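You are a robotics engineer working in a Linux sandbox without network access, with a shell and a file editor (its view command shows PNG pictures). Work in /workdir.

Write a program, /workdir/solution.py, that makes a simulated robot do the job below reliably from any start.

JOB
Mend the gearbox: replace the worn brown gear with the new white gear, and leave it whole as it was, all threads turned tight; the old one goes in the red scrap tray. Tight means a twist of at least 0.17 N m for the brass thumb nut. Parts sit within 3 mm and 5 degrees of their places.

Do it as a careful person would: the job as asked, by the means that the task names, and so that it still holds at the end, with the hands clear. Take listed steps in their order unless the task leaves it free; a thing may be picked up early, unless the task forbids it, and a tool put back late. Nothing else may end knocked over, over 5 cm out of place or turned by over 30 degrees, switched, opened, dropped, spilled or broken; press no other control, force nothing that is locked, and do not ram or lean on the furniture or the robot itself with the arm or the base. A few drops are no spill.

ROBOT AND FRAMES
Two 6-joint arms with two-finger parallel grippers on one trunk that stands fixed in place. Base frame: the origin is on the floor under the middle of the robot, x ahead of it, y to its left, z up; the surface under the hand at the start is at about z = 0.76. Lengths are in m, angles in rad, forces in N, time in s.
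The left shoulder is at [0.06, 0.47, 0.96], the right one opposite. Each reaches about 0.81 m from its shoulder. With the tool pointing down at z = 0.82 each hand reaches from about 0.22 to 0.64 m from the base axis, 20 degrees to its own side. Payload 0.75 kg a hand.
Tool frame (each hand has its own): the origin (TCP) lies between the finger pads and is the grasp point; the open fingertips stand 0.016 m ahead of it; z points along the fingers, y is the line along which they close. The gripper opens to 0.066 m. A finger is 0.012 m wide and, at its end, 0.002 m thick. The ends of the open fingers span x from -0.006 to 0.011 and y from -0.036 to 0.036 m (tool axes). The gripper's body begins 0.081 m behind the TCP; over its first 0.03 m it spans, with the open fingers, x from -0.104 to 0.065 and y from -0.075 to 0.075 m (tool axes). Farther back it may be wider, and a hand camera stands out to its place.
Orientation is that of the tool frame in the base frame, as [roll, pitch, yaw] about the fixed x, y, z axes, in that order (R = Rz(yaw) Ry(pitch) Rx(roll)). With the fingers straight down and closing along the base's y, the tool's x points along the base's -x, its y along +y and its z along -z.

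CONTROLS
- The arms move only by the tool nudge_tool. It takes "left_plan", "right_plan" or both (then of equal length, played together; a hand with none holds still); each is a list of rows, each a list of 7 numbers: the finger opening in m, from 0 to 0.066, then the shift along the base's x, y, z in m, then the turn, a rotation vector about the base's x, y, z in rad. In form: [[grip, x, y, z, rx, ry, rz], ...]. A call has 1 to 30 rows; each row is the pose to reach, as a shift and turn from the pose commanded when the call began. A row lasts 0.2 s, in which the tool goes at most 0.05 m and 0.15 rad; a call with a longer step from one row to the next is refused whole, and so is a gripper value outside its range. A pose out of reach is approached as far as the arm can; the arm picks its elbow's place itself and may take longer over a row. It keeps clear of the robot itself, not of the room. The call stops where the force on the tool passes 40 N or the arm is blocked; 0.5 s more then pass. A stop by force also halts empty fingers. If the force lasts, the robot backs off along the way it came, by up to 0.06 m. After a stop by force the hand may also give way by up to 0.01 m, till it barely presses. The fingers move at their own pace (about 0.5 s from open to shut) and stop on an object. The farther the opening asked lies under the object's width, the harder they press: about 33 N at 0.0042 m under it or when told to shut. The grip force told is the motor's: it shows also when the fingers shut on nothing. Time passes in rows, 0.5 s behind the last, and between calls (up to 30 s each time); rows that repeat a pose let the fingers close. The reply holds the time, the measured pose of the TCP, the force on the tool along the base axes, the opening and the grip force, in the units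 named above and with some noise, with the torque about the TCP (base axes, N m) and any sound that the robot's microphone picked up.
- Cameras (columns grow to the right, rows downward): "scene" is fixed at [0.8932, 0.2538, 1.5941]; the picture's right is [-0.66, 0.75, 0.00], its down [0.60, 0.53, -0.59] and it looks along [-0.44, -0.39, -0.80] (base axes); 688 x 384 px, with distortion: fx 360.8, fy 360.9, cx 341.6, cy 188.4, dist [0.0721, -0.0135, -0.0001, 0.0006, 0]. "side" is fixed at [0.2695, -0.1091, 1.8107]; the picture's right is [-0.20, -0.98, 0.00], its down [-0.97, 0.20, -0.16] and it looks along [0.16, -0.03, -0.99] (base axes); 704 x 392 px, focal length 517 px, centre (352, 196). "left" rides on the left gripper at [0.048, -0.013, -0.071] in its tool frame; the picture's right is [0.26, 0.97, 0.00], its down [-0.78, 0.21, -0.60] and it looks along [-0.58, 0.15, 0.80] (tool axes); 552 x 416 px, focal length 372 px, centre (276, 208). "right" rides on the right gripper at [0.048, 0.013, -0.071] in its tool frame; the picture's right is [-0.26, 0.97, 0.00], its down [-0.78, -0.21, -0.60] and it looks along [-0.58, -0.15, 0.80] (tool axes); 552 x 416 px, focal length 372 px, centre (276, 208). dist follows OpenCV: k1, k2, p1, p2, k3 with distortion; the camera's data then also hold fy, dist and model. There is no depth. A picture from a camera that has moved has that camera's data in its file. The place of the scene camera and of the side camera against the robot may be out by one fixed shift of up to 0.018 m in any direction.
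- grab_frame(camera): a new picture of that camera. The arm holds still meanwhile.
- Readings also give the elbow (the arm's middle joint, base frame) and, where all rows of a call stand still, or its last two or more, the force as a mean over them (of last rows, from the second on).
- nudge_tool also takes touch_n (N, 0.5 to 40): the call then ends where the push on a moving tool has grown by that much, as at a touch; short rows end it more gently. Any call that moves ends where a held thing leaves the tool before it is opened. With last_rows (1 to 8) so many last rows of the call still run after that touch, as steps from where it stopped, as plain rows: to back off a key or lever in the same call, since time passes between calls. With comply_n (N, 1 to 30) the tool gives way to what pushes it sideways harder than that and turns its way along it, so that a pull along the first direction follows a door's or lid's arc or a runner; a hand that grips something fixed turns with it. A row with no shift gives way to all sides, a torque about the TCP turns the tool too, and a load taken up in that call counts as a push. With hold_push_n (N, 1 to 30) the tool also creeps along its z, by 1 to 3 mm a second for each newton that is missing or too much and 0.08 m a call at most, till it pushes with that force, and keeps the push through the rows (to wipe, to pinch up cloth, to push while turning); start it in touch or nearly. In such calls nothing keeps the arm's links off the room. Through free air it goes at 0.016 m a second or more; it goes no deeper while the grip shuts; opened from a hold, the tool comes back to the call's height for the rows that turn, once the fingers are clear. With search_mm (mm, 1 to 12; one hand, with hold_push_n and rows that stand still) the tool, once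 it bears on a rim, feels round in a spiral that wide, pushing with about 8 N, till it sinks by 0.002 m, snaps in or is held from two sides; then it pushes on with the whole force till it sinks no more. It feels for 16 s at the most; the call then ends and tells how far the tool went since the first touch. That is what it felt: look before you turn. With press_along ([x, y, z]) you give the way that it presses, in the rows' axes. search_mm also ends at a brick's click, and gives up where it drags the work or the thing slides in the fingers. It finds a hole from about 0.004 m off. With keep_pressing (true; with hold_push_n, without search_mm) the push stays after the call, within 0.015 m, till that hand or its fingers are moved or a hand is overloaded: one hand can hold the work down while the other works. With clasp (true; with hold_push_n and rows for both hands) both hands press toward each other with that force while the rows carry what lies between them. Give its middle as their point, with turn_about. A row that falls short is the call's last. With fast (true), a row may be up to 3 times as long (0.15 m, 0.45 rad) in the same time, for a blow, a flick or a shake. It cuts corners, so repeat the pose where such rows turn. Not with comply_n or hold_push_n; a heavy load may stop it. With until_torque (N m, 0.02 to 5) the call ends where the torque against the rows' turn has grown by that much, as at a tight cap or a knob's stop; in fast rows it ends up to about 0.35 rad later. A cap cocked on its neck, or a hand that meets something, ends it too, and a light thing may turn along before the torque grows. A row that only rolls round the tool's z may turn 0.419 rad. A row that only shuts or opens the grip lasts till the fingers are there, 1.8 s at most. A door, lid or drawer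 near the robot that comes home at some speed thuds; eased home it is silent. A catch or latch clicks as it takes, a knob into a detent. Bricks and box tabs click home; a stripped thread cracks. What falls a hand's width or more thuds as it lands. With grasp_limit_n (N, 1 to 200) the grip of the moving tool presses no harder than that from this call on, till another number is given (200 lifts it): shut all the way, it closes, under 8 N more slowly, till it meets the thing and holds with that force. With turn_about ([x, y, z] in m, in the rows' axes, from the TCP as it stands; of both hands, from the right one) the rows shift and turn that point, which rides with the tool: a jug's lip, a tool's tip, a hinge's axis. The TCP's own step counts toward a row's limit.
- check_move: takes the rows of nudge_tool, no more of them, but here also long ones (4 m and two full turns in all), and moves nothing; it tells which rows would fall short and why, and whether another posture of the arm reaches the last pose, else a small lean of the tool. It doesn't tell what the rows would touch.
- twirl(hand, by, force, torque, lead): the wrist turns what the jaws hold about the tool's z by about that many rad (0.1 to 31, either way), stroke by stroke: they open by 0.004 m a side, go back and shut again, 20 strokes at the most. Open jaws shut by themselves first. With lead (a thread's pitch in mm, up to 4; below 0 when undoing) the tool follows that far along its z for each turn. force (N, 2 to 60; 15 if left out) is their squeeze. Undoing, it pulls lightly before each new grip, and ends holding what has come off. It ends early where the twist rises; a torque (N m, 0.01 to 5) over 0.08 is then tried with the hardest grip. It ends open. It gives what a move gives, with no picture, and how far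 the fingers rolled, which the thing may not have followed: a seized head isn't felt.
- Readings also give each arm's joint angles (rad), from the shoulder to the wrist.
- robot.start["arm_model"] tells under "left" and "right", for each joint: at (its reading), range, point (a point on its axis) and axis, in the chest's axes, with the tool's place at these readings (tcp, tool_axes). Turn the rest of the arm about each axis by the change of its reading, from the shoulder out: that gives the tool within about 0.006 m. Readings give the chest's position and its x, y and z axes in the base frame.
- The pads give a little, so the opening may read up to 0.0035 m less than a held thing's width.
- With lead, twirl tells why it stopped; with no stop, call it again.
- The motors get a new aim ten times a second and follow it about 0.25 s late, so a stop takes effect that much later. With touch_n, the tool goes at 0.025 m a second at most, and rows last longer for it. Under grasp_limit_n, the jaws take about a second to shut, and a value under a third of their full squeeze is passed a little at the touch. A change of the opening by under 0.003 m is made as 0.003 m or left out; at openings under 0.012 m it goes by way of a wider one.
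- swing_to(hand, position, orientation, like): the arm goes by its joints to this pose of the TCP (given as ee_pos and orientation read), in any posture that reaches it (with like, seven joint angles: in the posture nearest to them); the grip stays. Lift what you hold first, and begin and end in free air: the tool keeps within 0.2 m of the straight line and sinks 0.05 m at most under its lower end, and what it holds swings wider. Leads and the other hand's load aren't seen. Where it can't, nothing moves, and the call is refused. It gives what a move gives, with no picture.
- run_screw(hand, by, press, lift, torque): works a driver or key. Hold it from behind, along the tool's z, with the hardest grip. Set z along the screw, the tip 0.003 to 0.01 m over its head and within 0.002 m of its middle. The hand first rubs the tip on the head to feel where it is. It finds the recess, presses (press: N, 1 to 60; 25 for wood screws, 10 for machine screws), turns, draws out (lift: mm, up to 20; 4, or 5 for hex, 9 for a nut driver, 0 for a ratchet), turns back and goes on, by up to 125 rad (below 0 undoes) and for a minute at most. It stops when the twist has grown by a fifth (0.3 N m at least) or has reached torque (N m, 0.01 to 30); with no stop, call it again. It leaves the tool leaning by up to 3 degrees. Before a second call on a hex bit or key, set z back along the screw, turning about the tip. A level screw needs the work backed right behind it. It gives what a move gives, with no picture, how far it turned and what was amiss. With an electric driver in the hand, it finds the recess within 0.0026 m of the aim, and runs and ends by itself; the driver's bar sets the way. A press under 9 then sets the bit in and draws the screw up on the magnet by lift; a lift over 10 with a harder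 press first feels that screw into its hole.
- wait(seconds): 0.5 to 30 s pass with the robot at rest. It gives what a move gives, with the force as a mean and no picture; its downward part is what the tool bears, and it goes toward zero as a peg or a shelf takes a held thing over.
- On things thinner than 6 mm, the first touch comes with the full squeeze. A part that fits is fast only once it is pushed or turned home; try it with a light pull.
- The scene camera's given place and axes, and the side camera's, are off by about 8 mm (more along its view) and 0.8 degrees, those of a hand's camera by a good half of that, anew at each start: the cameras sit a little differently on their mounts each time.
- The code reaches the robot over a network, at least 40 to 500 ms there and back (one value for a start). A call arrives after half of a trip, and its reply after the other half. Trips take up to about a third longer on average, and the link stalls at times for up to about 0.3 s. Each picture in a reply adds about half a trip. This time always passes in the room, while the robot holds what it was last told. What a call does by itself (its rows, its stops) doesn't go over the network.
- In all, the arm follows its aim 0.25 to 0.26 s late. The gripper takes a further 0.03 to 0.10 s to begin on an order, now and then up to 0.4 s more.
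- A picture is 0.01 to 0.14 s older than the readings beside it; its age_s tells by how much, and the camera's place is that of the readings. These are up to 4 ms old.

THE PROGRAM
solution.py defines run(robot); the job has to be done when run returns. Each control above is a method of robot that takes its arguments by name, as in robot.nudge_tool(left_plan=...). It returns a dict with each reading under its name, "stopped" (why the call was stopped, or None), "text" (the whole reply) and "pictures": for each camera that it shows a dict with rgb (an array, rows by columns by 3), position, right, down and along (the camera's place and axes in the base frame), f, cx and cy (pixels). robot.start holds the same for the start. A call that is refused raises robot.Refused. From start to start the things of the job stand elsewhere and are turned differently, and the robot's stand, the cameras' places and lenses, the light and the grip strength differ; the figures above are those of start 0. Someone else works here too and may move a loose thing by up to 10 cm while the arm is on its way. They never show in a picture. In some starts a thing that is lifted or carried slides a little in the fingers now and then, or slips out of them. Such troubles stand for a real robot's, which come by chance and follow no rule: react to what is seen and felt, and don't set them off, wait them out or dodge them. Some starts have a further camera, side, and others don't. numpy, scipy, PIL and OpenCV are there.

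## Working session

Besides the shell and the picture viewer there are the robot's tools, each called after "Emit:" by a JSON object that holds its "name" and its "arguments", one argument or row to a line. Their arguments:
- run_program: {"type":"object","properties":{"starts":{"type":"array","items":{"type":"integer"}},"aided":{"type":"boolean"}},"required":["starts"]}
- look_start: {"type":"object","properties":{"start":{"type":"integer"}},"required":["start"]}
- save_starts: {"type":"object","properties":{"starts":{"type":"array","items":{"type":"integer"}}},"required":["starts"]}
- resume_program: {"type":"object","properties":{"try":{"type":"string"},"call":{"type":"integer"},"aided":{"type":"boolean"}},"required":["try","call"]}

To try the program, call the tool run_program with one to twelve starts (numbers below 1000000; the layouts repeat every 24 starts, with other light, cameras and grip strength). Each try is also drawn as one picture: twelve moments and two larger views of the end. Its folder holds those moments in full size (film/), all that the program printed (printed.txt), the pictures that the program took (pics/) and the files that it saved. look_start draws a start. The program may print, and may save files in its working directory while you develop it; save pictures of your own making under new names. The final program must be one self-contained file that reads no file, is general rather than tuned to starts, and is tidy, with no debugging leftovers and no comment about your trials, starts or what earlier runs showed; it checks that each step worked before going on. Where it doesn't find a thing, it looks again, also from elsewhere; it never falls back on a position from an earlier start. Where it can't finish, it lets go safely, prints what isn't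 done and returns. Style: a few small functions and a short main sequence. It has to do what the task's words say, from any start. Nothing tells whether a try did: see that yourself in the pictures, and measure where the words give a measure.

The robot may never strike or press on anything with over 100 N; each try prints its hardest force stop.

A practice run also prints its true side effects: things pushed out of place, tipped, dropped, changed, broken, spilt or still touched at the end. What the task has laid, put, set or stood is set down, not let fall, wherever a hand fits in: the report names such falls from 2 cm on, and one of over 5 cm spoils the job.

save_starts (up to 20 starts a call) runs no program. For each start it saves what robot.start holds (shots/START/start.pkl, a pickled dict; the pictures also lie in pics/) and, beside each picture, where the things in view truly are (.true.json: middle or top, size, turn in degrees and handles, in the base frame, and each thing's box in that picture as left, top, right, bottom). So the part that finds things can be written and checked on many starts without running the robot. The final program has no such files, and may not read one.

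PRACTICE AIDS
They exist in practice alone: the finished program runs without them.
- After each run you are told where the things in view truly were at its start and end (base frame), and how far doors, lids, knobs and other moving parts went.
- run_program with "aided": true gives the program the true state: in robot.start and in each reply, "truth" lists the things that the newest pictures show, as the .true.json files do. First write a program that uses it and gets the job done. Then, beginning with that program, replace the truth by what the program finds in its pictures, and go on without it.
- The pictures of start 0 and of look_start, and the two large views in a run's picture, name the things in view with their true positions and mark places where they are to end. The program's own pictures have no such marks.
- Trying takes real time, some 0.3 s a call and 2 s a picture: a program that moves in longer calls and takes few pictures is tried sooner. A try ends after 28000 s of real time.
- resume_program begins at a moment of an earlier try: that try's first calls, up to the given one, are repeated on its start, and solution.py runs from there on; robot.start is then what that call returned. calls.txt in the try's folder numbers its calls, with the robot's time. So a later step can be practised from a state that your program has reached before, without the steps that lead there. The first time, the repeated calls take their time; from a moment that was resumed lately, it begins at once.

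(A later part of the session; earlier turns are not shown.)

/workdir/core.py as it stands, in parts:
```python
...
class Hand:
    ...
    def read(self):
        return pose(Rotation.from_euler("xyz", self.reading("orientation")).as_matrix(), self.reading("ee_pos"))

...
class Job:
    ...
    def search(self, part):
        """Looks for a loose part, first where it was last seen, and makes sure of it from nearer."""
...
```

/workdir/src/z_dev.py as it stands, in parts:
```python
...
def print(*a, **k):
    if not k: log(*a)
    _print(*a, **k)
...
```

```bash
cd /workdir && cat src/a_geometry.py src/b_view.py
```

```text
"""Swaps the gearbox's worn gear for the new one and puts the gearbox together again.

Things are found by fitting their edges to the hand cameras' pictures. Poses are 4x4 matrices in
the base frame; shapes are written in mm. The gearbox's frame lies on top of its cover, with x
toward the motor. A part's frame lies at the foot of its bore.
"""
from contextlib import suppress

import cv2
import numpy as np
from numpy.linalg import inv, norm
from scipy.linalg import eigvalsh
from scipy.optimize import least_squares
from scipy.spatial import ConvexHull
from scipy.spatial.transform import Rotation

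MM = 0.001
TABLE = 0.76
BOX_TOP = TABLE + 0.086
CARRY = 0.935  # height of the tool at which a held part clears the gearbox


class Unfinished(Exception):
    """A step could not be done."""


class Setback(Exception):
    """A step went wrong and is worth another go."""


# ---------------------------------------------------------------- poses

def pose(rotation=np.eye(3), place=(0, 0, 0)):
    result = np.eye(4)
    result[:3, :3], result[:3, 3] = rotation, place
    return result


def shift(x=0.0, y=0.0, z=0.0):
    return pose(place=(x, y, z))


def turn(x=0.0, y=0.0, z=0.0):
    return pose(Rotation.from_rotvec([x, y, z]).as_matrix())


def twist(vector):
    return shift(*vector[:3]) @ turn(*vector[3:])


def untwist(frame):
    return np.r_[frame[:3, 3], Rotation.from_matrix(frame[:3, :3]).as_rotvec()]


def apply(frame, points):
    return np.asarray(points) @ frame[:3, :3].T + frame[:3, 3]


def gap(start, end):
    """Shift and rotation vector, along the base's axes, from one pose to another."""
    return np.r_[end[:3, 3] - start[:3, 3], untwist(end @ inv(start))[3:]]


def heading(frame):
    return np.arctan2(frame[1, 0], frame[0, 0])


def tilt(frame):
    return np.arccos(np.clip(frame[2, 2], -1, 1))


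def level(frame):
    return shift(*frame[:3, 3]) @ turn(z=heading(frame))


def at_height(frame, z):
    return shift(z=z - frame[2, 3]) @ frame


def wrap(angle):
    return (angle + np.pi) % (2 * np.pi) - np.pi


DOWN = turn(y=np.pi)
ROUND = np.arange(24) * np.pi / 12


# ---------------------------------------------------------------- shapes

def segment(a, b, step=2.0):
    """Points along a straight edge, each followed by the edge's direction."""
    a, b = np.array(a, float), np.array(b, float)
    count = max(1, int(norm(b - a) / step))
    points = a + np.outer((np.arange(count) + 0.5) / count, b - a)
    return np.hstack([points * MM, np.tile((b - a) / norm(b - a), (count, 1))])


def contour(corners, z, step=2.0):
    return np.vstack([segment((*corners[i - 1], z), (*corners[i], z), step) for i in range(len(corners))])


def oblong(x0, x1, y0, y1):
    return [(x0, y0), (x1, y0), (x1, y1), (x0, y1)]


def circle(radius, x=0.0, count=16):
    return [(x + radius * np.cos(a), radius * np.sin(a)) for a in np.arange(count) * 2 * np.pi / count]


def ring(radius, z, x=0.0):
    count = max(12, int(radius * 3.2))
    return contour(circle(radius / np.cos(np.pi / count), x, count), z, 100)


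def solid(points, grow=-0.4):
    """The planes that bound the convex hull of some points."""
    planes = np.unique(ConvexHull(np.array(points) * MM).equations.round(6), axis=0)
    return planes - [0, 0, 0, grow * MM]


def prism(corners, z0, z1):
    return solid([(*corner, z) for corner in corners for z in (z0, z1)])


def hidden(eye, points, solids):
    result = np.zeros(len(points), bool)
    for planes in solids:
        rate = (points - eye) @ planes[:, :3].T + 1e-12
        crossing = -(planes[:, :3] @ eye + planes[:, 3]) / rate
        enter = np.where(rate < 0, crossing, -np.inf).max(1)
        leave = np.where(rate > 0, crossing, np.inf).min(1)
        result |= (enter < leave) & (enter < 1) & (leave > 0)
    return result


class Shape:
    """Sharp edges, upright cylinders (x, radius, z0, z1), the solids that can hide them, and rounded
    rims (x, radius, z), of which only the half that is an outline makes an edge."""

    def __init__(self, edges=(), posts=(), solids=(), rims=()):
        self.edges, self.posts, self.solids, self.rims = list(edges), list(posts), list(solids), list(rims)

    def __add__(self, other):
        return Shape(self.edges + other.edges, self.posts + other.posts, self.solids + other.solids,
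                     self.rims + other.rims)

    def moved(self, x, z):
        return Shape([edge + [x * MM, 0, z * MM, 0, 0, 0] for edge in self.edges],
                     [(at + x, radius, z0 + z, z1 + z) for at, radius, z0, z1 in self.posts],
                     [planes @ shift(-x * MM, 0, -z * MM) for planes in self.solids],
                     [(at + x, radius, top + z) for at, radius, top in self.rims])

    def outline(self, eye):
        """The edges that show from a point of view."""
        edges = list(self.edges)
        for x, radius, z0, z1 in self.posts:
            way = eye[:2] / MM - [x, 0]
            spread = np.arccos(min(1, radius / (norm(way) + 1e-9)))
            for angle in np.arctan2(way[1], way[0]) + np.array([spread, -spread]):
                flank = x + radius * np.cos(angle), radius * np.sin(angle)
                edges.append(segment((*flank, z0), (*flank, z1)))
        for x, radius, z in self.rims:
            rim = ring(radius, z, x)
            edges.append(rim[(rim[:, :2] - [x * MM, 0]) @ (eye[:2] - [x * MM, 0]) * (eye[2] - z * MM) < 0])
        edges = np.vstack(edges)
        return edges[~hidden(eye, edges[:, :3], self.solids)]


def drum(radius, z0, z1):
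    return Shape([ring(radius, z0), ring(radius, z1)], [(0, radius, z0, z1)], [prism(circle(radius), z0, z1)])


def pin(x, radius, top):
    return Shape([ring(2, top, x)], [(x, radius, -37, top - 2)], [prism(circle(radius, x), -40, top - 1)])


def finger_edges(width):
    lines = [((0.5, -0.07, 17.2), (8, 0.08, 17.5), 0.9), ((10, 4.13, 12), (19.1, 24.9, -35), 1.7),
             ((-2.78, 0.46, 12), (-20, 5.2, -35), 1.7)]
    return Shape([segment(*[(x, side * (width / MM / 2 + y), z) for x, y, z in (a, b)], step)
                  for a, b, step in lines for side in (1, -1)])


FINGER = np.array([(17.5, 0, 8.5, 1.5), (12, -3, 10.2, 4.2), (-55, -28, 23, 34)])  # z, x from, x to, thickness


def finger_points(width, cuts=FINGER, count=2):
    """Points on the inner and outer edges of some cuts through the two fingers."""
    return np.array([[(x, side * (width / MM / 2 + y), z) for z, x0, x1, thick in cuts
                      for x in np.linspace(x0, x1, count) for y in (0, thick)] for side in (1, -1)]) * MM


def finger_solids(width):
    return [solid(points / MM, 0.5) for points in finger_points(width)]


TEETH = [(radius * np.cos(angle), radius * np.sin(angle)) for k in range(28)
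         for radius, angle in zip((16, 17.95, 17.95, 16), (k + np.array([-0.4, -0.16, 0.16, 0.4])) * np.pi / 14)]
ARROW = [(-38.8, 1.94), (-20.8, 1.94), (-20.8, 6.7), (-9.2, 0), (-20.8, -6.7), (-20.8, -1.94), (-38.8, -1.94)]
LID = oblong(-65.6, 49.6, -28.05, 28.05)
CASE = oblong(-57.6, 57.6, -28.05, 28.05)
PLATE = oblong(-75.4, 186, -44.3, 75.8)

GEAR = drum(8, 9, 21) + Shape([ring(3.16, 0), ring(3.16, 21), contour(TEETH, 0), contour(TEETH, 9)],
                              solids=[prism(circle(15.5), 0, 9), prism(circle(18.6), 3.8, 5.2)])
COLLAR = drum(10, 0, 12) + Shape([ring(3.3, 0), ring(3.3, 12)])
NUT = drum(6.9, 1, 9) + drum(12.45, 9, 19.2) + Shape([ring(3.07, 1), ring(3.07, 19.2)])
KNOB = Shape([ring(3.1, 0), ring(7, 0), ring(7, 12.3), ring(10.65, 15.8)], [(0, 7, 0, 12.3), (0, 10.7, 16.1, 24.5)],
             [prism(circle(7), 0, 17), prism(circle(10.7), 15.8, 25)], [(0, 10.65, 25.1)])
COVER_TOP = Shape([contour(LID, 30, 2.3), contour(ARROW, 30.5)] + [ring(3.55, 30, x) for x in (-54, 0, 38)],
                  solids=[prism(LID, 0, 30)])
COVER = COVER_TOP + Shape([contour(LID, 0, 2.3)] + [segment((*corner, 0), (*corner, 30)) for corner in LID])
MOTOR = solid([(x, 17 + y, z - 34) for y, z in circle(50) for x in (88, 200)])
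FRAME = (Shape([contour(PLATE, -79, 4.2), contour(CASE, -42, 3.8)],
               solids=[prism(CASE, -42, -38), MOTOR, prism(oblong(88, 200, -30, 60), -79, -34),
                       prism(oblong(57, 90, 8, 32), -46, -22)])
         + pin(8, 3, 30) + pin(46, 2.85, 12) + pin(-46, 2.85, 12))
RIM = Shape([contour(oblong(-57.5, 57.5, -28, 28), -30, 2.3), contour(oblong(-55.5, 55.5, -26, 26), -30, 2.3),
             ring(2.3, -29, -21.3)],
            solids=[prism(oblong(-57.5, 57.5, y - 1, y + 1), -42, -30) for y in (-27, 27)]
            + [prism(oblong(x - 1, x + 1, -28, 28), -42, -30) for x in (-56.5, 56.5)])


# ---------------------------------------------------------------- pictures

FREE = np.array([8 * MM] * 3 + [0.05] * 3)  # how far a fit may stray from its guess
UPRIGHT = np.array([5 * MM] * 3 + [0.003, 0.003, 0.05])
FLAT = UPRIGHT * [1, 1, 0.02, 1, 1, 1]


class View:
    """A hand camera's picture, with the camera's pose and the solids that stand in its way."""

    def __init__(self, picture, camera, blinds):
        self.rgb, self.focal = picture["rgb"], picture["f"]
        self.centre = np.array([picture["cx"], picture["cy"]]) - 0.5
        self.camera, self.blinds = camera, blinds
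        self.tone = cv2.GaussianBlur(np.sqrt(self.rgb.astype(np.float32) + 8), (0, 0), 0.7)
        self.glare = cv2.erode(self.rgb.min(2), np.ones((3, 3))) > 232
        self.ridges = None

    def pixel(self, points):
        return points[..., :2] / points[..., 2:] * self.focal + self.centre

    def shows(self, points):
        """Which points (camera's axes) lie in the picture, above the gripper's rail, and unhidden."""
        spot = self.pixel(points)
        inside = (points[:, 2] > 0.02) & (spot > 3).all(1) & (spot < [self.rgb.shape[1] - 4, 300]).all(1)
        inside[inside] = ~hidden(np.zeros(3), points[inside], self.blinds)
        return inside

    def colours(self, points, solids=()):
        """The colours at points of the base frame, NaN where they don't show."""
        local = apply(inv(self.camera), points)
        seen = self.shows(local)
        seen[seen] = ~hidden(self.camera[:3, 3], points[seen], solids)
        column, row = self.pixel(local[seen]).round().astype(int).T
        result = np.full(points.shape, np.nan, np.float32)
        result[seen] = cv2.medianBlur(self.rgb, 3)[row, column] + 4.0
        return result

    def edges(self, shape, local):
        """A shape's visible edge points, their pixels and their normals in the picture."""
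        edges = shape.outline(inv(local)[:3, 3])
        edges = edges[self.shows(apply(local, edges[:, :3]))]
        spot = self.pixel(apply(local, edges[:, :3]))
        along = self.pixel(apply(local, edges[:, :3] + 1e-4 * edges[:, 3:])) - spot
        return edges[:, :3], spot, along[:, ::-1] * [1, -1] / (norm(along, axis=1, keepdims=True) + 1e-12)

    def share_shown(self, shape, frame):
        local = inv(self.camera) @ frame
        return self.shows(apply(local, shape.outline(inv(local)[:3, 3])[:, :3])).mean()

    def nearest_edges(self, spot, normal, reach):
        """The picture's edge next to each pixel, along its normal, and how far it can be trusted."""
        steps = np.arange(-reach - 1, reach + 1.01, 0.5)
        profile = 0
        for aside in (-1.2, 0, 1.2):
            probe = spot[:, None] + steps[:, None] * normal[:, None] + aside * normal[:, None, ::-1] * [-1, 1]
            profile = profile + cv2.remap(self.tone, probe.astype(np.float32), None, cv2.INTER_LINEAR,
                                          borderMode=cv2.BORDER_REPLICATE) / 3
        slope = norm(profile[:, 2:] - profile[:, :-2], axis=2)
        peak = (slope[:, 1:-1] >= slope[:, :-2]) & (slope[:, 1:-1] > slope[:, 2:])
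        merit = np.minimum(slope[:, 1:-1], 1.2) * peak * np.exp(-0.75 * (steps[2:-2] / reach) ** 2)
        best = merit.argmax(1)
        a, b, c = (slope[np.arange(len(best)), best + k] for k in range(3))
        offset = steps[best + 2] + 0.5 * np.clip(0.5 * (a - c) / np.minimum(a - 2 * b + c, -1e-6), -1, 1)
        return spot + offset[:, None] * normal, np.clip((b - 0.12) / 0.4, 0, 1) * (merit.max(1) > 0)

    def fit(self, shape, guess, slack=FREE, reaches=(8, 5, 3, 2, 2)):
        """Refines a pose; also gives the share of the shape's edges that the picture bears out."""
        local = start = inv(self.camera) @ guess
        prior = np.diag(1 / slack ** 2)
        for reach in reaches:
            points, spot, normal = self.edges(shape, local)
            if len(points) < 20:
                return guess, 0.0
            found, trust = self.nearest_edges(spot, normal, reach)
            for k in range(4):
                seen = apply(local, points)
                miss = ((self.pixel(seen) - found) * normal).sum(1)
                pull = np.c_[normal, -(normal * seen[:, :2]).sum(1) / seen[:, 2]] * self.focal / seen[:, 2:]
                pull = pull @ local[:3, :3]
                slopes = np.hstack([pull, np.cross(points, pull)])
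                scale = max(0.6, reach / (1.5 + k))
                weighted = slopes.T * trust / (1 + (miss / scale) ** 2) ** 2 / scale ** 2
                local = local @ twist(-np.linalg.solve(weighted @ slopes + prior,
                                                       weighted @ miss + prior @ untwist(inv(start) @ local)))
        good = (abs(miss) < 0.8) & (trust > 0.3)
        self.matches = points[good], found[good], normal[good]
        return self.camera @ local, good.sum() / (self.weights(spot, good).sum() + 5)

    def weights(self, spot, good):
        """An edge that is missed counts for little where the picture is washed out."""
        column, row = spot.round().astype(int).T
        return np.where(self.glare[row, column] & ~good, 0.35, 1)

    def proof(self, shape, frame):
        """A stricter share, for things that may be anywhere: edges of every direction have to be borne out,
        and many edges count for more than few."""
        points, spot, normal = self.edges(shape, inv(self.camera) @ frame)
        if len(points) < 20:
            return 0.0
        found, trust = self.nearest_edges(spot, normal, 2)
        good = (norm(found - spot, axis=1) < 0.8) & (trust > 0.3)
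        crowd = (norm(spot[:, None] - spot, axis=2) < 1.5).sum(1)
        return eigvalsh(normal.T * (good / crowd) @ normal,
                        normal.T * (self.weights(spot, good) / crowd) @ normal + 8 * np.eye(2))[0]

    def ridge_maps(self):
        """For eight directions, how strongly an edge runs near each pixel."""
        if self.ridges is None:
            across, down = cv2.Sobel(self.tone, -1, 1, 0) / 8, cv2.Sobel(self.tone, -1, 0, 1) / 8
            slopes = [np.minimum(norm(across * np.cos(a) + down * np.sin(a), axis=2), 0.6)
                      for a in np.arange(8) * np.pi / 8]
            peaks = [cv2.dilate(np.maximum(slopes[k] - 0.7 * slopes[k - 4], 0), np.ones((5, 5))) for k in range(8)]
            self.ridges = np.array([np.pad(cv2.GaussianBlur(peak, (0, 0), 2), 100) for peak in peaks])
        return self.ridges

    def ridge_score(self, normal, spots):
        """How well edges with these normals lie on the picture's, for any number of sets of their pixels."""
        ways = np.round(np.arctan2(normal[:, 1], normal[:, 0]) * 8 / np.pi).astype(int) % 8
        ridges = self.ridge_maps()
        column, row = np.moveaxis((spots.round().astype(int) + 100).clip(0, np.array(ridges.shape[:0:-1]) - 1), -1, 0)
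        return ridges[ways, row, column].mean(-1)

    def sweep(self, shape, guess, reach):
        """Moves a guess across the picture, by up to so many pixels, to where its edges fit best."""
        local = inv(self.camera) @ guess
        points, spot, normal = self.edges(shape, local)
        if len(points) < 20:
            return guess
        ways = np.round(np.arctan2(normal[:, 1], normal[:, 0]) * 8 / np.pi).astype(int) % 8
        ridges, size = self.ridge_maps(), 2 * reach + 1
        score = sum(ridges[way][v:v + size, u:u + size]
                    for (u, v), way in zip(spot.round().astype(int) + 100 - reach, ways))
        down, across = np.array(np.unravel_index(score.argmax(), score.shape)) - reach
        scale = apply(local, points)[:, 2].mean() / self.focal
        return self.camera @ shift(across * scale, down * scale) @ local

    def choose(self, shape, guesses):
        """The one among many like poses whose edges fit best, and how well."""
        local = inv(self.camera) @ guesses
        points, _, normal = self.edges(shape, local[len(local) // 2])
        if len(points) < 20:
            return guesses[0], 0.0
        seen = local[:, :3] @ np.c_[points, np.ones(len(points))].T
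        scores = self.ridge_score(normal, self.pixel(seen.transpose(0, 2, 1)))
        return guesses[scores.argmax()], scores.max() * len(points) / (len(points) + 30)

    def match(self, shape, guesses, reach, slack=FREE):
        """The best fit that can be had from any of the guesses."""
        fits = [self.fit(shape, self.sweep(shape, guess @ turn(z=phase), reach), slack)
                for guess in guesses for phase in ((0, 0.075, 0.15) if shape is GEAR else (0,))]
        return max(fits, key=lambda fit: fit[1])

    def track(self, shape, guess, slack=FREE, reach=30):
        """Fits a shape that should be about where it was."""
        near = self.fit(shape, guess, slack)
        return near if near[1] > 0.72 else max(near, self.match(shape, [guess], reach, slack), key=lambda fit: fit[1])
```

```bash
cd /workdir && cat src/d_find.py; cat drop2.py; cat /tmp/rel.py; ls runs
```

```text
# ---------------------------------------------------------------- finding things

class Part:
    """A part of the gearbox. Its profile holds radius and height of its outermost corners. Its measures are: the
    opening at which it is held, how low on it the fingertips may go, its place in the gearbox, and its height
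    when it rests on its pin's tip. All are given in mm."""

    def __init__(self, name, shape, profile, measures, fitted=True):
        self.name, self.shape, self.fitted = name, shape, fitted
        self.radii, self.heights = np.array(profile).T * MM
        self.width, self.floor, self.x, self.seat, self.tip = np.array(measures) * MM
        self.top = self.heights[-1]
        self.foot = (0.045 * (shape is COVER), 0, 0)  # where its height is taken; the cover may hang at this end
        self.pose = None  # where it was last seen off the gearbox
        self.z = self.seat  # and how high it was last seen on its pin
        self.hindered = False  # whether something was in its way when it was last to be set down

    @property
    def tumbled(self):
        return not self.fitted and self.pose is not None and tilt(self.pose) > 0.8

    @property
    def opening(self):
        if self.shape is GEAR and self.tumbled:
            return 0.052
        return 0.066 if self.shape is COVER else 0.046 if self.x < 0 else 0.036

    def bottom(self, frame):
        """The height of its lowest point when it has this pose."""
        return frame[2, 3] + min(self.heights * frame[2, 2] - self.radii * np.sin(tilt(frame)))

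    def grasp(self, roll=0.0, lean=0.0):
        """The tool's pose in the part's frame."""
        frame = turn(z=roll) @ DOWN @ turn(y=lean) @ shift(z=-12 * MM)
        tips = apply(frame, np.array([(-3, 0, 17.4), (9, 0, 17.4)]) * MM)
        return shift(z=self.floor + 1.2 * MM - tips[:, 2].min()) @ frame

    def grips(self, lean):
        """The tool's poses that take the part as it lies, at this angle to its axis."""
        rolls = (0, np.pi) if self.shape is COVER else ROUND + np.arctan2(*self.pose[2, 1::-1])
        waist = shift(z=self.heights[self.radii == self.radii.max()].mean())
        grips = [self.grasp(roll, lean) for roll in rolls]
        if self.shape is COVER:  # also by its upper side, between the top and the rim
            side = waist @ turn(x=-np.copysign(np.pi / 2, self.pose[2, 1])) @ shift(-8 * MM, 0, 0.03)
            grips += [side @ turn(z=roll) @ DOWN @ turn(y=lean) for roll in rolls]
        elif self.tumbled:
            grips = [waist @ turn(z=roll) @ DOWN @ turn(y=lean) @ shift(z=-12 * MM) for roll in rolls]
        grips = self.pose @ grips
        lifts = [self.bottom(self.pose) + 1.2 * MM - lowest_tip(grip, self.opening) for grip in grips]
        return [shift(z=max(0, lift)) @ grip for grip, lift in zip(grips, lifts) if lift < 5 * MM and grip[2, 2] < -0.68]

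    def postures(self):
        """Ways in which it may rest: upright, leaning on something, on a side, or upside down."""
        sides = 0.38, *np.arctan2(np.diff(self.heights), np.diff(self.radii))
        turns = [turn(z=a) @ turn(y=side) for side in sides for a in ROUND[::2]]
        frames = [way @ shift(z=-self.top / 2) for way in [np.eye(4)] + turns + [DOWN] * (self.shape is not COLLAR)]
        return [shift(z=-self.bottom(frame)) @ frame for frame in frames]


def lowest_tip(tool, width):
    return apply(tool, finger_points(width, FINGER[:2]))[..., 2].min()


def endwise(hold):
    """Whether a part with this pose in the tool's frame is gripped by its top and bottom."""
    return abs(hold[1, 2]) > 0.7


class Gearbox:
    def __init__(self):
        self.pose = self.height = None
        self.knob = Part("knob", KNOB, [(7, 0), (10.7, 15.8), (10.7, 25)], (20.3, 8.5, 8, 18, 30))
        self.nuts = [Part("thumb nut", NUT, [(6.9, 1), (12.4, 9), (12.4, 19.2)], (23.5, 5.5, x, 0, 12)) for x in (46, -46)]
        self.cover = Part("cover", COVER, [(28, 0), (28, 30)], (55.1, 11.4, 8, -30, 2))
        self.collar = Part("collar", COLLAR, [(10, 0), (10, 12)], (17.4, 0, 8, -17.6, 30))
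        self.worn, self.new = (Part(name, GEAR, [(18, 0), (18, 9), (8, 21)], (13.9, 9, 8, -36.6, 30), fitted)
                               for name, fitted in (("worn gear", True), ("new gear", False)))
        self.parts = [self.knob, *self.nuts, self.cover, self.collar, self.worn, self.new]

    def shape(self, unsure=None):
        """What shows of the gearbox as it is now; an unsure part only hides things."""
        shape = FRAME if self.cover.fitted else FRAME + RIM
        for part in self.parts:
            if part.fitted:
                shown = COVER_TOP if part.shape is COVER else part.shape
                if part is unsure or part.shape is GEAR:
                    shown = Shape(solids=shown.solids)
                shape += shown.moved(part.x / MM, part.seat / MM)
        return shape

    def loose(self, but):
        """The other parts that are known to lie about."""
        return [part for part in self.parts if part is not but and part.pose is not None and not part.fitted]

    def middles(self, but):
        """Where the middles of the other round parts show."""
        frames = [(part, part.pose) for part in self.loose(but)]
        frames += [(part, self.on_pin(part, part.z)) for part in self.parts
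                   if part.fitted and not (self.cover.fitted and part.seat < 0)]
        return [apply(frame, (0, 0, part.top / 2)) for part, frame in frames if COVER not in (part.shape, but.shape)]

    def stand_at(self, frame):
        self.pose, self.height = level(frame), frame[2, 3]

    def on_pin(self, part, z):
        return self.pose @ shift(part.x, 0, z)

    def solids(self):
        """Its bulk, in the base frame."""
        bulk = self.shape().solids + [prism(PLATE, -86, -79), prism(CASE, -79, -42),
                                      prism(oblong(200, 228, 12, 22), -39, -29)]
        return [planes @ inv(self.pose) for planes in bulk]

    def ridge(self):
        """Points on its highest parts."""
        points = [(x, y, 22) for x in range(90, 190, 20) for y in (0, 20, 40)] + [(8, 0, 44), (46, 0, 19), (-46, 0, 19)]
        return apply(self.pose, np.array(points) * MM)


class Chart:
    """The table from above, as some pictures show it."""
    STEP = 0.003

    def __init__(self, height=TABLE):
        x, y = np.meshgrid(np.arange(0.14, 0.7, self.STEP), np.arange(-0.86, 0.86, self.STEP), indexing="ij")
        self.points = np.stack([x, y, 0 * x + height], -1)
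        self.layers = np.zeros((0, *self.points.shape), np.float32)

    def add(self, view, solids=()):
        layer = view.colours(self.points.reshape(-1, 3), solids).reshape(1, *self.points.shape)
        self.layers = np.vstack([self.layers, layer])
        return self

    def cell(self, points):
        index = ((np.asarray(points)[..., :2] - self.points[0, 0, :2]) / self.STEP).round().astype(int)
        return tuple(np.moveaxis(np.clip(index, 0, np.array(self.points.shape[:2]) - 1), -1, 0))

    def tints(self):
        """Redness and hue, which the light's strength doesn't change."""
        red, green, blue = np.moveaxis(self.layers, -1, 0)
        return np.log(red / green), (green - blue) / np.maximum(red - blue, 1)

    def wood(self):
        """The tints of the bare table."""
        redness, hue = self.tints()
        brown = (redness > 0.3) & (hue > 0.15)
        return np.median(redness[brown]), np.median(hue[brown])

    def bare(self):
        (redness, hue), wood = self.tints(), self.wood()
        mask = ((abs(redness - wood[0]) < 0.17) & (hue > 0.5 * wood[1])).any(0)
        return cv2.morphologyEx(mask.astype(np.uint8), cv2.MORPH_CLOSE, np.ones((4, 4)))

    def room(self, mask):
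        """How far each cell lies from the nearest one outside a mask."""
        return cv2.distanceTransform(np.pad(mask, 1), cv2.DIST_L2, 5)[1:-1, 1:-1] * self.STEP

    def patches(self, mask):
        """Middle, short and long side, heading and filled share of a mask's patches, largest first."""
        mask = cv2.morphologyEx(mask.any(0).astype(np.uint8), cv2.MORPH_OPEN, np.ones((3, 3)))
        mask = cv2.morphologyEx(mask, cv2.MORPH_CLOSE, np.ones((7, 7)))
        found = []
        for border in sorted(cv2.findContours(mask, cv2.RETR_EXTERNAL, cv2.CHAIN_APPROX_SIMPLE)[0],
                             key=cv2.contourArea, reverse=True):
            (column, row), sides, angle = cv2.minAreaRect(border)
            found.append((self.points[0, 0] + np.array([row, column, 0]) * self.STEP, *np.sort(sides) * self.STEP,
                          -np.radians(angle), cv2.contourArea(border) / (np.prod(sides) + 1)))
        return found


def nearest(hands, place):
    return min(hands, key=lambda hand: hand.radius(place))


def blue_patch(view):
    """The largest patch that is much bluer than the table, if it is large enough for the gearbox's plate."""
    chart = Chart(TABLE + 0.007).add(view)
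    blueness = np.log(chart.layers[..., 2] / chart.layers[..., 0])
    wood = np.median(np.r_[blueness[blueness < -0.6], -1])
    patches = chart.patches(blueness > max(0.04, wood + 1.2))
    return patches[0] if patches and patches[0][2] > 0.06 else None


def spot_gearbox(view, box, patch):
    """Looks for the gearbox on a blue patch, and tries the best fit the other way round too."""
    def fit(guess):
        found, share = view.match(shape, [guess], 60, 2 * FREE)
        return share * min(1, 1.6 * view.share_shown(shape, found)), found

    shape = box.shape()
    fits = [fit(shift(*patch[0][:2], BOX_TOP) @ turn(z=patch[3] + quarter * np.pi / 2 + nudge) @ shift(x, -0.016))
            for quarter in range(4) for nudge in (-0.12, 0, 0.12) for x in (0, -0.055, -0.11)]
    best = max(fits, key=lambda fit: fit[0])
    return max(best, fit(best[1] @ turn(z=np.pi)), key=lambda fit: fit[0])


def find_gearbox(hands, box, first=()):
    """Searches the table for the gearbox."""
    for place in [*first, *[(x, y, TABLE) for x in (0.48, 0.36, 0.6) for y in (-0.12, 0.12, -0.4, 0.4)]]:
        hand = nearest(hands, place)
        for distance, roll in ((0.36, 0), (0.33, 0), (0.3, 0.7), (0.3, -0.7)):
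            view = hand.look_at(place, distance, roll=roll)
            patch = blue_patch(view)
            if patch is None:
                break
            share, found = spot_gearbox(view, box, patch)
            if share > 0.72:
                return box.stand_at(found)
            place = found[:3, 3] if share > 0.5 else patch[0]
    raise Setback("the gearbox can't be found")


def sight(view, box, unsure=None):
    """Brings the gearbox's pose up to date from a close picture, if that shows it well.
    Such a picture tells little about height, so the known one is kept where it fits."""
    shape = box.shape(unsure)
    found, share = view.track(shape, at_height(box.pose, box.height), UPRIGHT)
    flat = view.fit(shape, at_height(level(found), box.height), FLAT)
    if flat[1] > share - 0.08:
        found, share = flat
    sure = share > (0.47 if norm(gap(box.pose, found)[:2]) < 4 * MM else 0.6)
    if sure:
        box.pose = level(found)
    return sure


CALIBRATION = [(0.24, 0, 0.1, 0, 0.066), (0.18, -0.9, 0.1, 0.1, 0.05), (0.2, -1.5, 0.3, -0.15, 0.066),
               (0.22, 0, 0.4, 0.2, 0.04), (0.2, 1.5, 0.3, 0.15, 0.066), (0.18, 0.9, 0.1, -0.2, 0.05),
               (0.17, 0, 0, 0, 0.066)]


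def calibrate(hand, box):
    """Finds the joints' offsets and the camera's seat by looking at the gearbox from several sides."""
    sights, fingers = [], []
    for distance, roll, lean, aside, hand.opening in CALIBRATION:
        view = hand.look_at(box.pose[:3, 3], distance, roll=roll, lean=lean, aside=aside)
        matches = hand.find_fingers(view)[1]
        found, share = view.track(box.shape(), box.pose, reach=80)
        if share < 0.6:
            guesses = [box.pose @ turn(z=a) @ shift(z=z) for a in np.linspace(-0.1, 0.1, 5) for z in (-0.02, 0, 0.02)]
            found, share = view.match(box.shape(), guesses, 80, 2 * FREE)
        fingers += [(view, *matches)] if matches else []
        if share > 0.55:
            sights.append((hand.joints, hand.read, inv(view.camera) @ found))
            adjust(hand, box, sights, fingers)
    if len(sights) < 4:
        raise Setback("the gearbox doesn't show well")


def adjust(hand, box, sights, fingers):
    def unpack(x):
        return x[:6], hand.drawn_mount @ twist(x[6:12]), shift(*x[12:15]) @ start @ turn(z=x[15])

    def errors(x):
        offsets, mount, frame = unpack(x)
        result = [x[:12] / np.repeat([0.03, 0.03, 6 * MM, 0.012], 3), [(frame[2, 3] - BOX_TOP) / (3 * MM)]]
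        for joints, read, seen in sights:
            miss = untwist(inv(frame) @ hand.correction(joints, offsets) @ read @ mount @ seen)
            result.append(miss / np.repeat([0.4 * MM, 0.002], 3))
        for view, points, found, normal in fingers:
            result.append(((view.pixel(apply(inv(mount), points)) - found) * normal).sum(1) / 3)
        return np.concatenate(result)

    start = box.pose
    hand.offsets, hand.mount, found = unpack(least_squares(errors, np.zeros(16), loss="soft_l1", x_scale=0.01).x)
    box.stand_at(found)


def survey(hand, box):
    """Charts the table within the hand's reach."""
    chart = Chart()
    hand.opening = 0.066
    for x, y in ((0.46, 0.1), (0.5, 0.38), (0.42, 0.64), (0.33, 0.62), (0.33, 0.38), (0.33, 0.14), (0.34, -0.06)):
        chart.add(hand.look_at((x, y * hand.sign, TABLE), 0.33, lean=-0.2), box.solids())
    return chart


def red_square(chart, wood):
    redness, hue = chart.tints()
    for middle, short, long, _, filled in chart.patches((redness > 0.3) & (hue < 0.45 * wood[1])):
        if 0.098 < short and long < min(0.145, short + 0.022) and filled > 0.8:
            return middle
    return None


def around(place, *radii):
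    """A place and places in rings about it."""
    return [np.array(place)] + [place + radius * np.array([np.cos(a), np.sin(a), 0])
                                for radius in radii for a in np.arange(6) * np.pi / 3]


def find_tray(hand, box, wood, near):
    chart = Chart(TABLE + 0.014)
    for place in around(near, 0.07, 0.16):
        middle = red_square(chart.add(hand.look_at(place, 0.3, lean=-0.2), box.solids()), wood)
        if middle is not None:
            return middle
    raise Setback("the scrap tray can't be found")


def looks_white(view, found):
    faces = [view.colours(apply(found, np.array([(*corner, z) for corner in circle(12.5)]) * MM),
                          [planes @ inv(found) for planes in GEAR.solids]) for z in (0, 9)]
    face = np.vstack(faces)
    return not np.isnan(face).all() and np.nanpercentile(face.min(1) / face.max(1), 20) > 0.53


TILE = np.array([shift(x * MM, y * MM) for x in range(-24, 25, 3) for y in range(-24, 25, 3)])


def tile_guesses(view, box, part):
    """A round part's likeliest pose in each of its postures on each tile of the table and of the gearbox."""
    case = np.array([(x, y, 3 if box.cover.fitted else -35) for x in (-46, 0, 46) for y in (-14, 14)]) * MM
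    places = np.vstack([Chart(TABLE + 0.004).points[::16, ::16].reshape(-1, 3), apply(box.pose, case)])
    places = places[norm(places - view.camera[:3, 3], axis=1) < 1.7 * (view.camera[2, 3] - TABLE)]
    places = places[~np.isnan(view.colours(places + [0, 0, 0.012])[:, 0])]
    return [view.choose(part.shape, TILE @ shift(*place) @ posture) for posture in part.postures() for place in places]


def arrow_guesses(view):
    """The cover's likeliest poses, in many attitudes, under each red patch that could be its arrow."""
    red, green, blue = np.moveaxis(view.rgb + 4.0, -1, 0)
    mask = (red > 1.8 * green) & (green - blue < 0.15 * (red - blue))
    _, _, sizes, middles = cv2.connectedComponentsWithStats(mask.astype(np.uint8))
    attitudes = [turn(z=yaw) @ turn(y=pitch) @ turn(x=roll) @ shift(0.0235, 0, -0.03) for yaw in np.arange(36) * np.pi / 18
                 for pitch, roll in [(0.3, 0), (-0.3, 0)] + [(0, roll) for roll in (-1.57, -0.4, 0, 0.4, 1.57)]]
    guesses = []
    for size, middle in sorted(zip(sizes[:, 4], middles.tolist()), key=lambda patch: abs(np.log(patch[0] / 400)))[:4]:
        ray = view.camera[:3, :3] @ np.r_[(middle - view.centre) / view.focal, 1]
        depths = np.sqrt(150 / size) * MM * view.focal * np.arange(0.7, 1.2, 0.02)
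        places = np.array([shift(*view.camera[:3, 3] + depth * ray) for depth in depths])
        places = places[abs(places[:, 2, 3] - TABLE - 0.09) < 0.08]
        guesses += [view.choose(COVER, places @ attitude) for attitude in attitudes if len(places)]
    return guesses


def perch_guesses(view, box):
    """The cover's likeliest poses when it hangs askew over the shaft."""
    attitudes = [turn(z=yaw) @ turn(y=pitch) @ turn(x=roll) @ shift(0.008, 0, -0.015) for yaw in np.arange(-5, 6) * 0.1
                 for pitch in (-0.15, 0, 0.15) for roll in (-1.15, -0.95, -0.75, 0.75, 0.95, 1.15)]
    return [view.choose(COVER, box.pose @ TILE @ shift(z=0.004) @ attitude) for attitude in attitudes]


def spot_part(view, box, part):
    """Looks for a part all over a picture; gives its likeliest pose and how well that is borne out."""
    def way(point):
        return (point - view.camera[:3, 3]) / norm(point - view.camera[:3, 3])

    guesses = arrow_guesses(view) + perch_guesses(view, box) if part.shape is COVER else tile_guesses(view, box, part)
    best = None, 0.0
    for guess, _ in sorted(guesses, key=lambda guess: -guess[1])[:60]:
        found = view.match(part.shape, [guess], 3, FREE * (1 + 2 * (part.shape is COVER)))[0]
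        share = view.proof(part.shape, found) * min(1, 1.3 * view.share_shown(part.shape, found))
        share -= (0.13 if part.shape is COVER else 0.05) * (tilt(found) > 0.6)
        if part.shape is GEAR and looks_white(view, found) != (part is box.new):
            share -= 0.25
        middle = apply(found, (0, 0, part.top / 2))
        taken = any(norm(np.cross(way(middle), other - middle)) < 9 * MM for other in box.middles(part))
        if share > best[1] and not taken and abs(found[2, 3] - guess[2, 3]) < 0.02 and tilt(inv(guess) @ found) < 0.4:
            best = found, share
    return best
import random, zlib
CHOICE=[1,2,3,4,6,7,8,9,10,11,12,13]; COUNT=2; ALWAYS={5}
_attempt = Job.attempt
def attempt(s, step, *parts):
    ST['step'] = ST.get('step', (RESUME['step'] if RESUME else 0) - 1) + 1
    if 'rng' not in ST:
        ST['rng'] = random.Random(zlib.crc32(next(iter(s.hand.robot.start['pictures'].values()))['rgb'].tobytes()) + 1)
        ST['drops'] = set(ST['rng'].sample(CHOICE, COUNT)) | ALWAYS; log('DROPS', ST['drops'])
    ST['armed'] = ST['step'] in ST['drops']; ST['h'] = None
    return _attempt(s, step, *parts)
Job.attempt = attempt
_send = Hand.send
def send(s, rows, openings=None, **k):
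    if not (s.part and ST.get('armed')): return _send(s, rows, openings, **k)
    if ST['h'] is None: ST['z0'] = s.read[2, 3]; ST['h'] = ST['rng'].uniform(.03, .062) if s.part.shape is COVER else ST['rng'].uniform(.015, .075)
    n = next((i for i, r in enumerate(rows[:27]) if s.read[2, 3] + r[2] > ST['z0'] + ST['h']), None)
    if n is None: return _send(s, rows, openings, **k)
    ST['armed'] = False; part = s.part; s.part = None; rows = list(rows[:n + 1])
    _send(s, rows + rows[-1:], [0] * n + [0, min(.066, s.width + .008)]); s.part = part
    print('DROP', part.name, 'step', ST['step'], 'lift %.0f' % ((s.read[2, 3] - ST['z0']) * 1000))
    s.grip(0)
Hand.send = send
import glob,re,sys,numpy as np
V=lambda s: np.array(s.split(),float)
rows=[]
for f in sorted(glob.glob('runs/%s*/log.txt'%sys.argv[1])):
    L=[l for l in open(f).read().split('\n') if 'SOUND' not in l]; box=None
    for i,l in enumerate(L):
        m=re.search(r'track box .* at \[(.*?)\]',l)
        if m: box=V(m[1])[2]
        if "send {'hold_push_n': 1," in l and ' W [' in l and 'grip' in L[i+1] and 'track' in L[i+3]:
            j=i
            while 'hold [' not in L[j]: j-=1
            m=re.search(r'hold \[(.*?)\] tilt \[(.*?)\]',L[j]); h=V(m[1])
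            g=lambda l:(V(re.search(r'W \[(.*?)\]',l)[1]),V(re.search(r' z\[(.*?)\]',l)[1]))
            try: (p0,_),(p,zz)=g(L[j+1]),g(l)
            except: continue
            lean=np.arcsin(np.linalg.norm(np.radians(zz))); 
            t=re.search(r'track (\w+) ([\d.]+) at \[(.*?)\]',L[i+3]); pitch=np.radians(V(m[2])[0])
            foot=p[2]-(h[2]*np.cos(pitch)-h[0]*np.sin(pitch))
            rows.append((f[5:-8],t[1],float(t[2]),foot,V(t[3])[2],p0[2]-p[2],box-86,i-j-1))
import collections
for name in 'KNOB','NUT','COVER','COLLAR','GEAR':
    R=[r for r in rows if r[1]==name and r[2]>.5]; d=np.array([r[3]-r[4] for r in R])
    print(name,len(R),'fall',np.percentile(d,[5,25,50,75,95,100]).round(1),'press',np.percentile([r[5] for r in R],[5,50,95]).round(1),'table',np.percentile([r[4] for r in R],[0,5,50,95,100]).round(1),'table-box',np.percentile([r[4]-r[6] for r in R],[0,5,50,95,100]).round(1))
print([ (r[0],r[1],r[2],round(r[3],1)) for r in rows if r[2]<=.5])
R=[r for r in rows if r[2]>.5 and r[1]!='GEAR']
for r in sorted(R,key=lambda r:r[4]-r[3])[:12]: print(r[0],r[1],np.round(r[2:],1))
003_start1
004_start1
004_start2
005_start1
005_start6
006_start2
007_start2
008_start2
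009_start2
010_start2
011_start2
011_start9
012_start2
012_start9
013_start2
014_start2
015_start2
016_start2
017_start2
018_start0
018_start1
018_start2
018_start3
019_start1
019_start18
019_start2
020_start1
020_start18
020_start2
021_start2
022_start0
022_start1
022_start18
022_start2
023_start10
023_start3
023_start4
023_start5
023_start6
023_start7
023_start8
023_start9
024_start4
024_start6
024_start7
025_start11
025_start12
025_start13
025_start14
025_start15
025_start16
025_start17
025_start19
025_start20
025_start21
025_start22
025_start23
026_start100
026_start101
026_start102
026_start103
026_start104
026_start105
026_start106
026_start107
026_start114
026_start120
026_start121
026_start122
027_start24
027_start25
027_start26
027_start27
027_start28
027_start29
027_start30
027_start31
027_start32
027_start33
027_start34
027_start35
028_start24
028_start27
028_start28
028_start34
028_start36
028_start37
028_start38
028_start39
028_start40
028_start41
028_start42
028_start43
029_start37
030_start37
031_start44
031_start45
031_start46
031_start47
031_start48
031_start49
031_start50
031_start51
031_start52
031_start53
031_start54
031_start55
032_start54
033_start24
033_start28
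033_start52
```

```bash
cd /workdir && cat > /tmp/lift.py <<'E'
import glob,re,sys,numpy as np
V=lambda s: np.array(s.split(),float)
out=[]
for f in sorted(sum([glob.glob('runs/%s*/log.txt'%r) for r in sys.argv[1:]],[])):
    L=[l for l in open(f).read().split('\n') if 'SOUND' not in l]
    for i,l in enumerate(L[:-5]):
        if "send {'grasp_limit_n': 15}" in l and ' grip ' in L[i+1] and ' line ' in L[i+2] and float(re.search(r' w([\d.]+)',L[i+1])[1])<26:
            z=lambda l:V(re.search(r' [GW] \[(.*?)\]',l)[1])[2]
            F=lambda l:V(re.search(r' F\[(.*?)\]',l)[1])[2]
            z0=z(l); r=[]; j=i+2
            while ' line ' in L[j]: r.append((round(z(L[j])-z0,1),round(F(L[j])))); j+=1
            free=float(re.search(r' w([\d.]+)',L[j])[1])<26 if ' w' in L[j] else None
            out.append((free,r,f[5:-8]))
print(len(out))
print('free first',np.percentile([o[1][0][0] for o in out if o[0]],[0,2,10,50,90,98,100]))
print('free second',np.percentile([o[1][1][0] for o in out if o[0]],[0,2,10,50,90,98,100]))
print('not free first',np.percentile([o[1][0][0] for o in out if not o[0]],[0,2,10,50,90,98,100]))
for o in out:
    if not o[0] and len(o[1])>1: print(o)
E
python /tmp/lift.py 025 026 027 028 031; python /tmp/rel.py 031; python /tmp/rel.py 028
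```

```text
115
free first [ 4.3    4.538  6.79  10.55  13.31  15.548 16.8  ]
KNOB 11 fall [-2.1 -1.9 -1.2  0.1  2.7  4.5] press [-0.1  0.1  0.8] table [757.9 758.  758.9 760.4 760.7] table-box [0.1 0.4 2.1 3.5 3.8]
NUT 22 fall [-0.4 -0.1  0.2  0.6  3.5  4.4] press [-0.1  0.   2.3] table [750.1 751.2 758.2 759.6 760. ] table-box [-6.9 -5.5  1.4  2.1  2.7]
COVER 8 fall [-0.  -0.   0.1  0.3  0.3  0.3] press [-0.2 -0.1  0.1] table [756.  756.1 757.3 758.5 758.7] table-box [-2.3 -1.9 -0.8  1.5  2. ]
COLLAR 9 fall [-0.3  0.3  1.3  2.2  2.9  3.1] press [-0.1  0.   0.1] table [756.7 756.7 757.4 758.7 758.7] table-box [-0.1  0.1  0.7  1.5  1.7]
GEAR 21 fall [-1.5 -0.4 -0.2  0.9  5.2  5.4] press [0.  1.2 4.7] table [758.3 758.6 762.  763.9 764. ] table-box [1.4 2.2 5.1 8.4 8.5]
[('031_start54', 'KNOB', 0.3, np.float64(753.7)), ('031_start54', 'KNOB', 0.31, np.float64(764.8))]
031_start54 KNOB [6.000e-01 7.633e+02 7.588e+02 0.000e+00 7.587e+02 1.000e+00]
031_start44 NUT [6.000e-01 7.553e+02 7.509e+02 4.500e+00 7.567e+02 1.000e+00]
031_start44 NUT [7.000e-01 7.537e+02 7.501e+02 2.400e+00 7.570e+02 1.000e+00]
031_start54 COLLAR [8.000e-01 7.617e+02 7.586e+02 1.000e-01 7.581e+02 1.000e+00]
031_start48 COLLAR [  0.8 759.2 756.8   0.  756.1   1. ]
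031_start47 COLLAR [  0.8 759.5 757.3   0.  756.6   1. ]
031_start44 COLLAR [  0.8 759.3 757.4   0.  756.8   1. ]
031_start50 COLLAR [  0.9 758.  756.7   0.  756.8   1. ]
031_start54 NUT [  0.8 761.1 760.    0.  757.3   1. ]
031_start49 NUT [ 9.000e-01  7.593e+02  7.583e+02 -1.000e-01  7.565e+02  1.000e+00]
031_start45 NUT [  0.9 759.9 759.    0.  757.6   1. ]
031_start54 KNOB [8.000e-01 7.591e+02 7.582e+02 1.000e-01 7.573e+02 1.000e+00]
KNOB 12 fall [-1.3  0.5  1.3  1.8  2.2  2.2] press [0.4 1.  2. ] table [757.6 757.6 758.7 761.3 761.6] table-box [1.4 1.7 2.9 3.9 4.1]
NUT 24 fall [-0.1  1.5  2.8  3.8  6.8  7.3] press [0.2 1.1 1.8] table [755.8 756.  757.6 760.4 760.7] table-box [0.1 0.1 1.5 2.5 2.6]
COVER 11 fall [0.7 1.4 1.9 2.3 4.5 5.8] press [-0.1  1.1  1.6] table [755.1 755.3 756.9 758.2 758.3] table-box [-0.6 -0.6  0.9  1.9  2.5]
COLLAR 11 fall [0.9 2.1 3.  3.8 6.9 7.3] press [0.1 0.6 2. ] table [755.9 756.  757.  758.2 758.5] table-box [0.1 0.2 1.  2.1 2.2]
GEAR 22 fall [-0.3  1.3  2.1  3.7  6.   7.5] press [0.6 1.5 2.4] table [758.6 758.8 761.4 763.4 765.4] table-box [2.3 3.  5.  7.6 9. ]
[('028_start27', 'KNOB', 0.14, np.float64(763.3)), ('028_start40', 'GEAR', 0.4, np.float64(769.1))]
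028_start28 COLLAR [9.000e-01 7.634e+02 7.561e+02 6.000e-01 7.560e+02 1.000e+00]
028_start40 NUT [  0.9 763.1 755.8   1.7 754.2   1. ]
028_start40 NUT [  0.8 763.4 756.3   1.2 754.2   1. ]
028_start40 COLLAR [7.000e-01 7.624e+02 7.559e+02 5.000e-01 7.537e+02 1.000e+00]
028_start40 COVER [  0.9 760.9 755.1   1.8 753.8   1. ]
028_start43 NUT [  0.9 761.9 757.1   0.9 755.4   1. ]
028_start27 NUT [  0.9 761.4 756.9   1.4 756.1   1. ]
028_start43 NUT [  0.9 761.5 757.1   1.7 755.3   1. ]
028_start38 NUT [9.000e-01 7.615e+02 7.573e+02 6.000e-01 7.567e+02 1.000e+00]
028_start34 COLLAR [  0.8 760.5 756.5   0.9 756.2   1. ]
028_start41 COLLAR [  0.8 761.3 757.6   1.1 756.3   1. ]
028_start34 NUT [  0.9 759.6 755.9   1.1 755.8   1. ]Traceback (most recent call last):
  File "/tmp/lift.py", line 16, in <module>
    print('free second',np.percentile([o[1][1][0] for o in out if o[0]],[0,2,10,50,90,98,100]))
                                       ~~~~^^^
IndexError: list index out of range
```

```bash
cd /workdir && python /tmp/lift.py 027 028 031
```

```text
115
free first [ 4.3    4.538  6.79  10.55  13.31  15.548 16.8  ]Traceback (most recent call last):
  File "/tmp/lift.py", line 16, in <module>
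    print('free second',np.percentile([o[1][1][0] for o in out if o[0]],[0,2,10,50,90,98,100]))
                                       ~~~~^^^
IndexError: list index out of range
```

```bash
cd /workdir && sed -i 's/for o in out if o\[0\]\],\[0,2,10,50,90,98,100\]))$/for o in out if o[0] and len(o[1])>1],[0,2,10,50,90,98,100]))/' /tmp/lift.py && python /tmp/lift.py 025 026 027 028 031; python /tmp/lift.py 031
```

```text
115
free first [ 4.6    6.062  6.89  10.6   13.04  14.526 15.3  ]
free second [10.7   10.786 11.03  13.05  14.67  15.398 16.   ]
not free first [ 0.1    0.188  0.3    1.1    3.36   5.34  15.9  ]
(False, [(np.float64(15.9), -5), (np.float64(6.0), -1)], '031_start53')
36
free first [ 6.7    6.738  7.7   10.75  13.13  14.578 15.3  ]
free second [10.7   10.738 10.98  13.35  14.48  15.262 15.3  ]
not free first [ 0.1   0.16  0.3   1.2   3.6  12.3  15.9 ]
(False, [(np.float64(15.9), -5), (np.float64(6.0), -1)], '031_start53')
```

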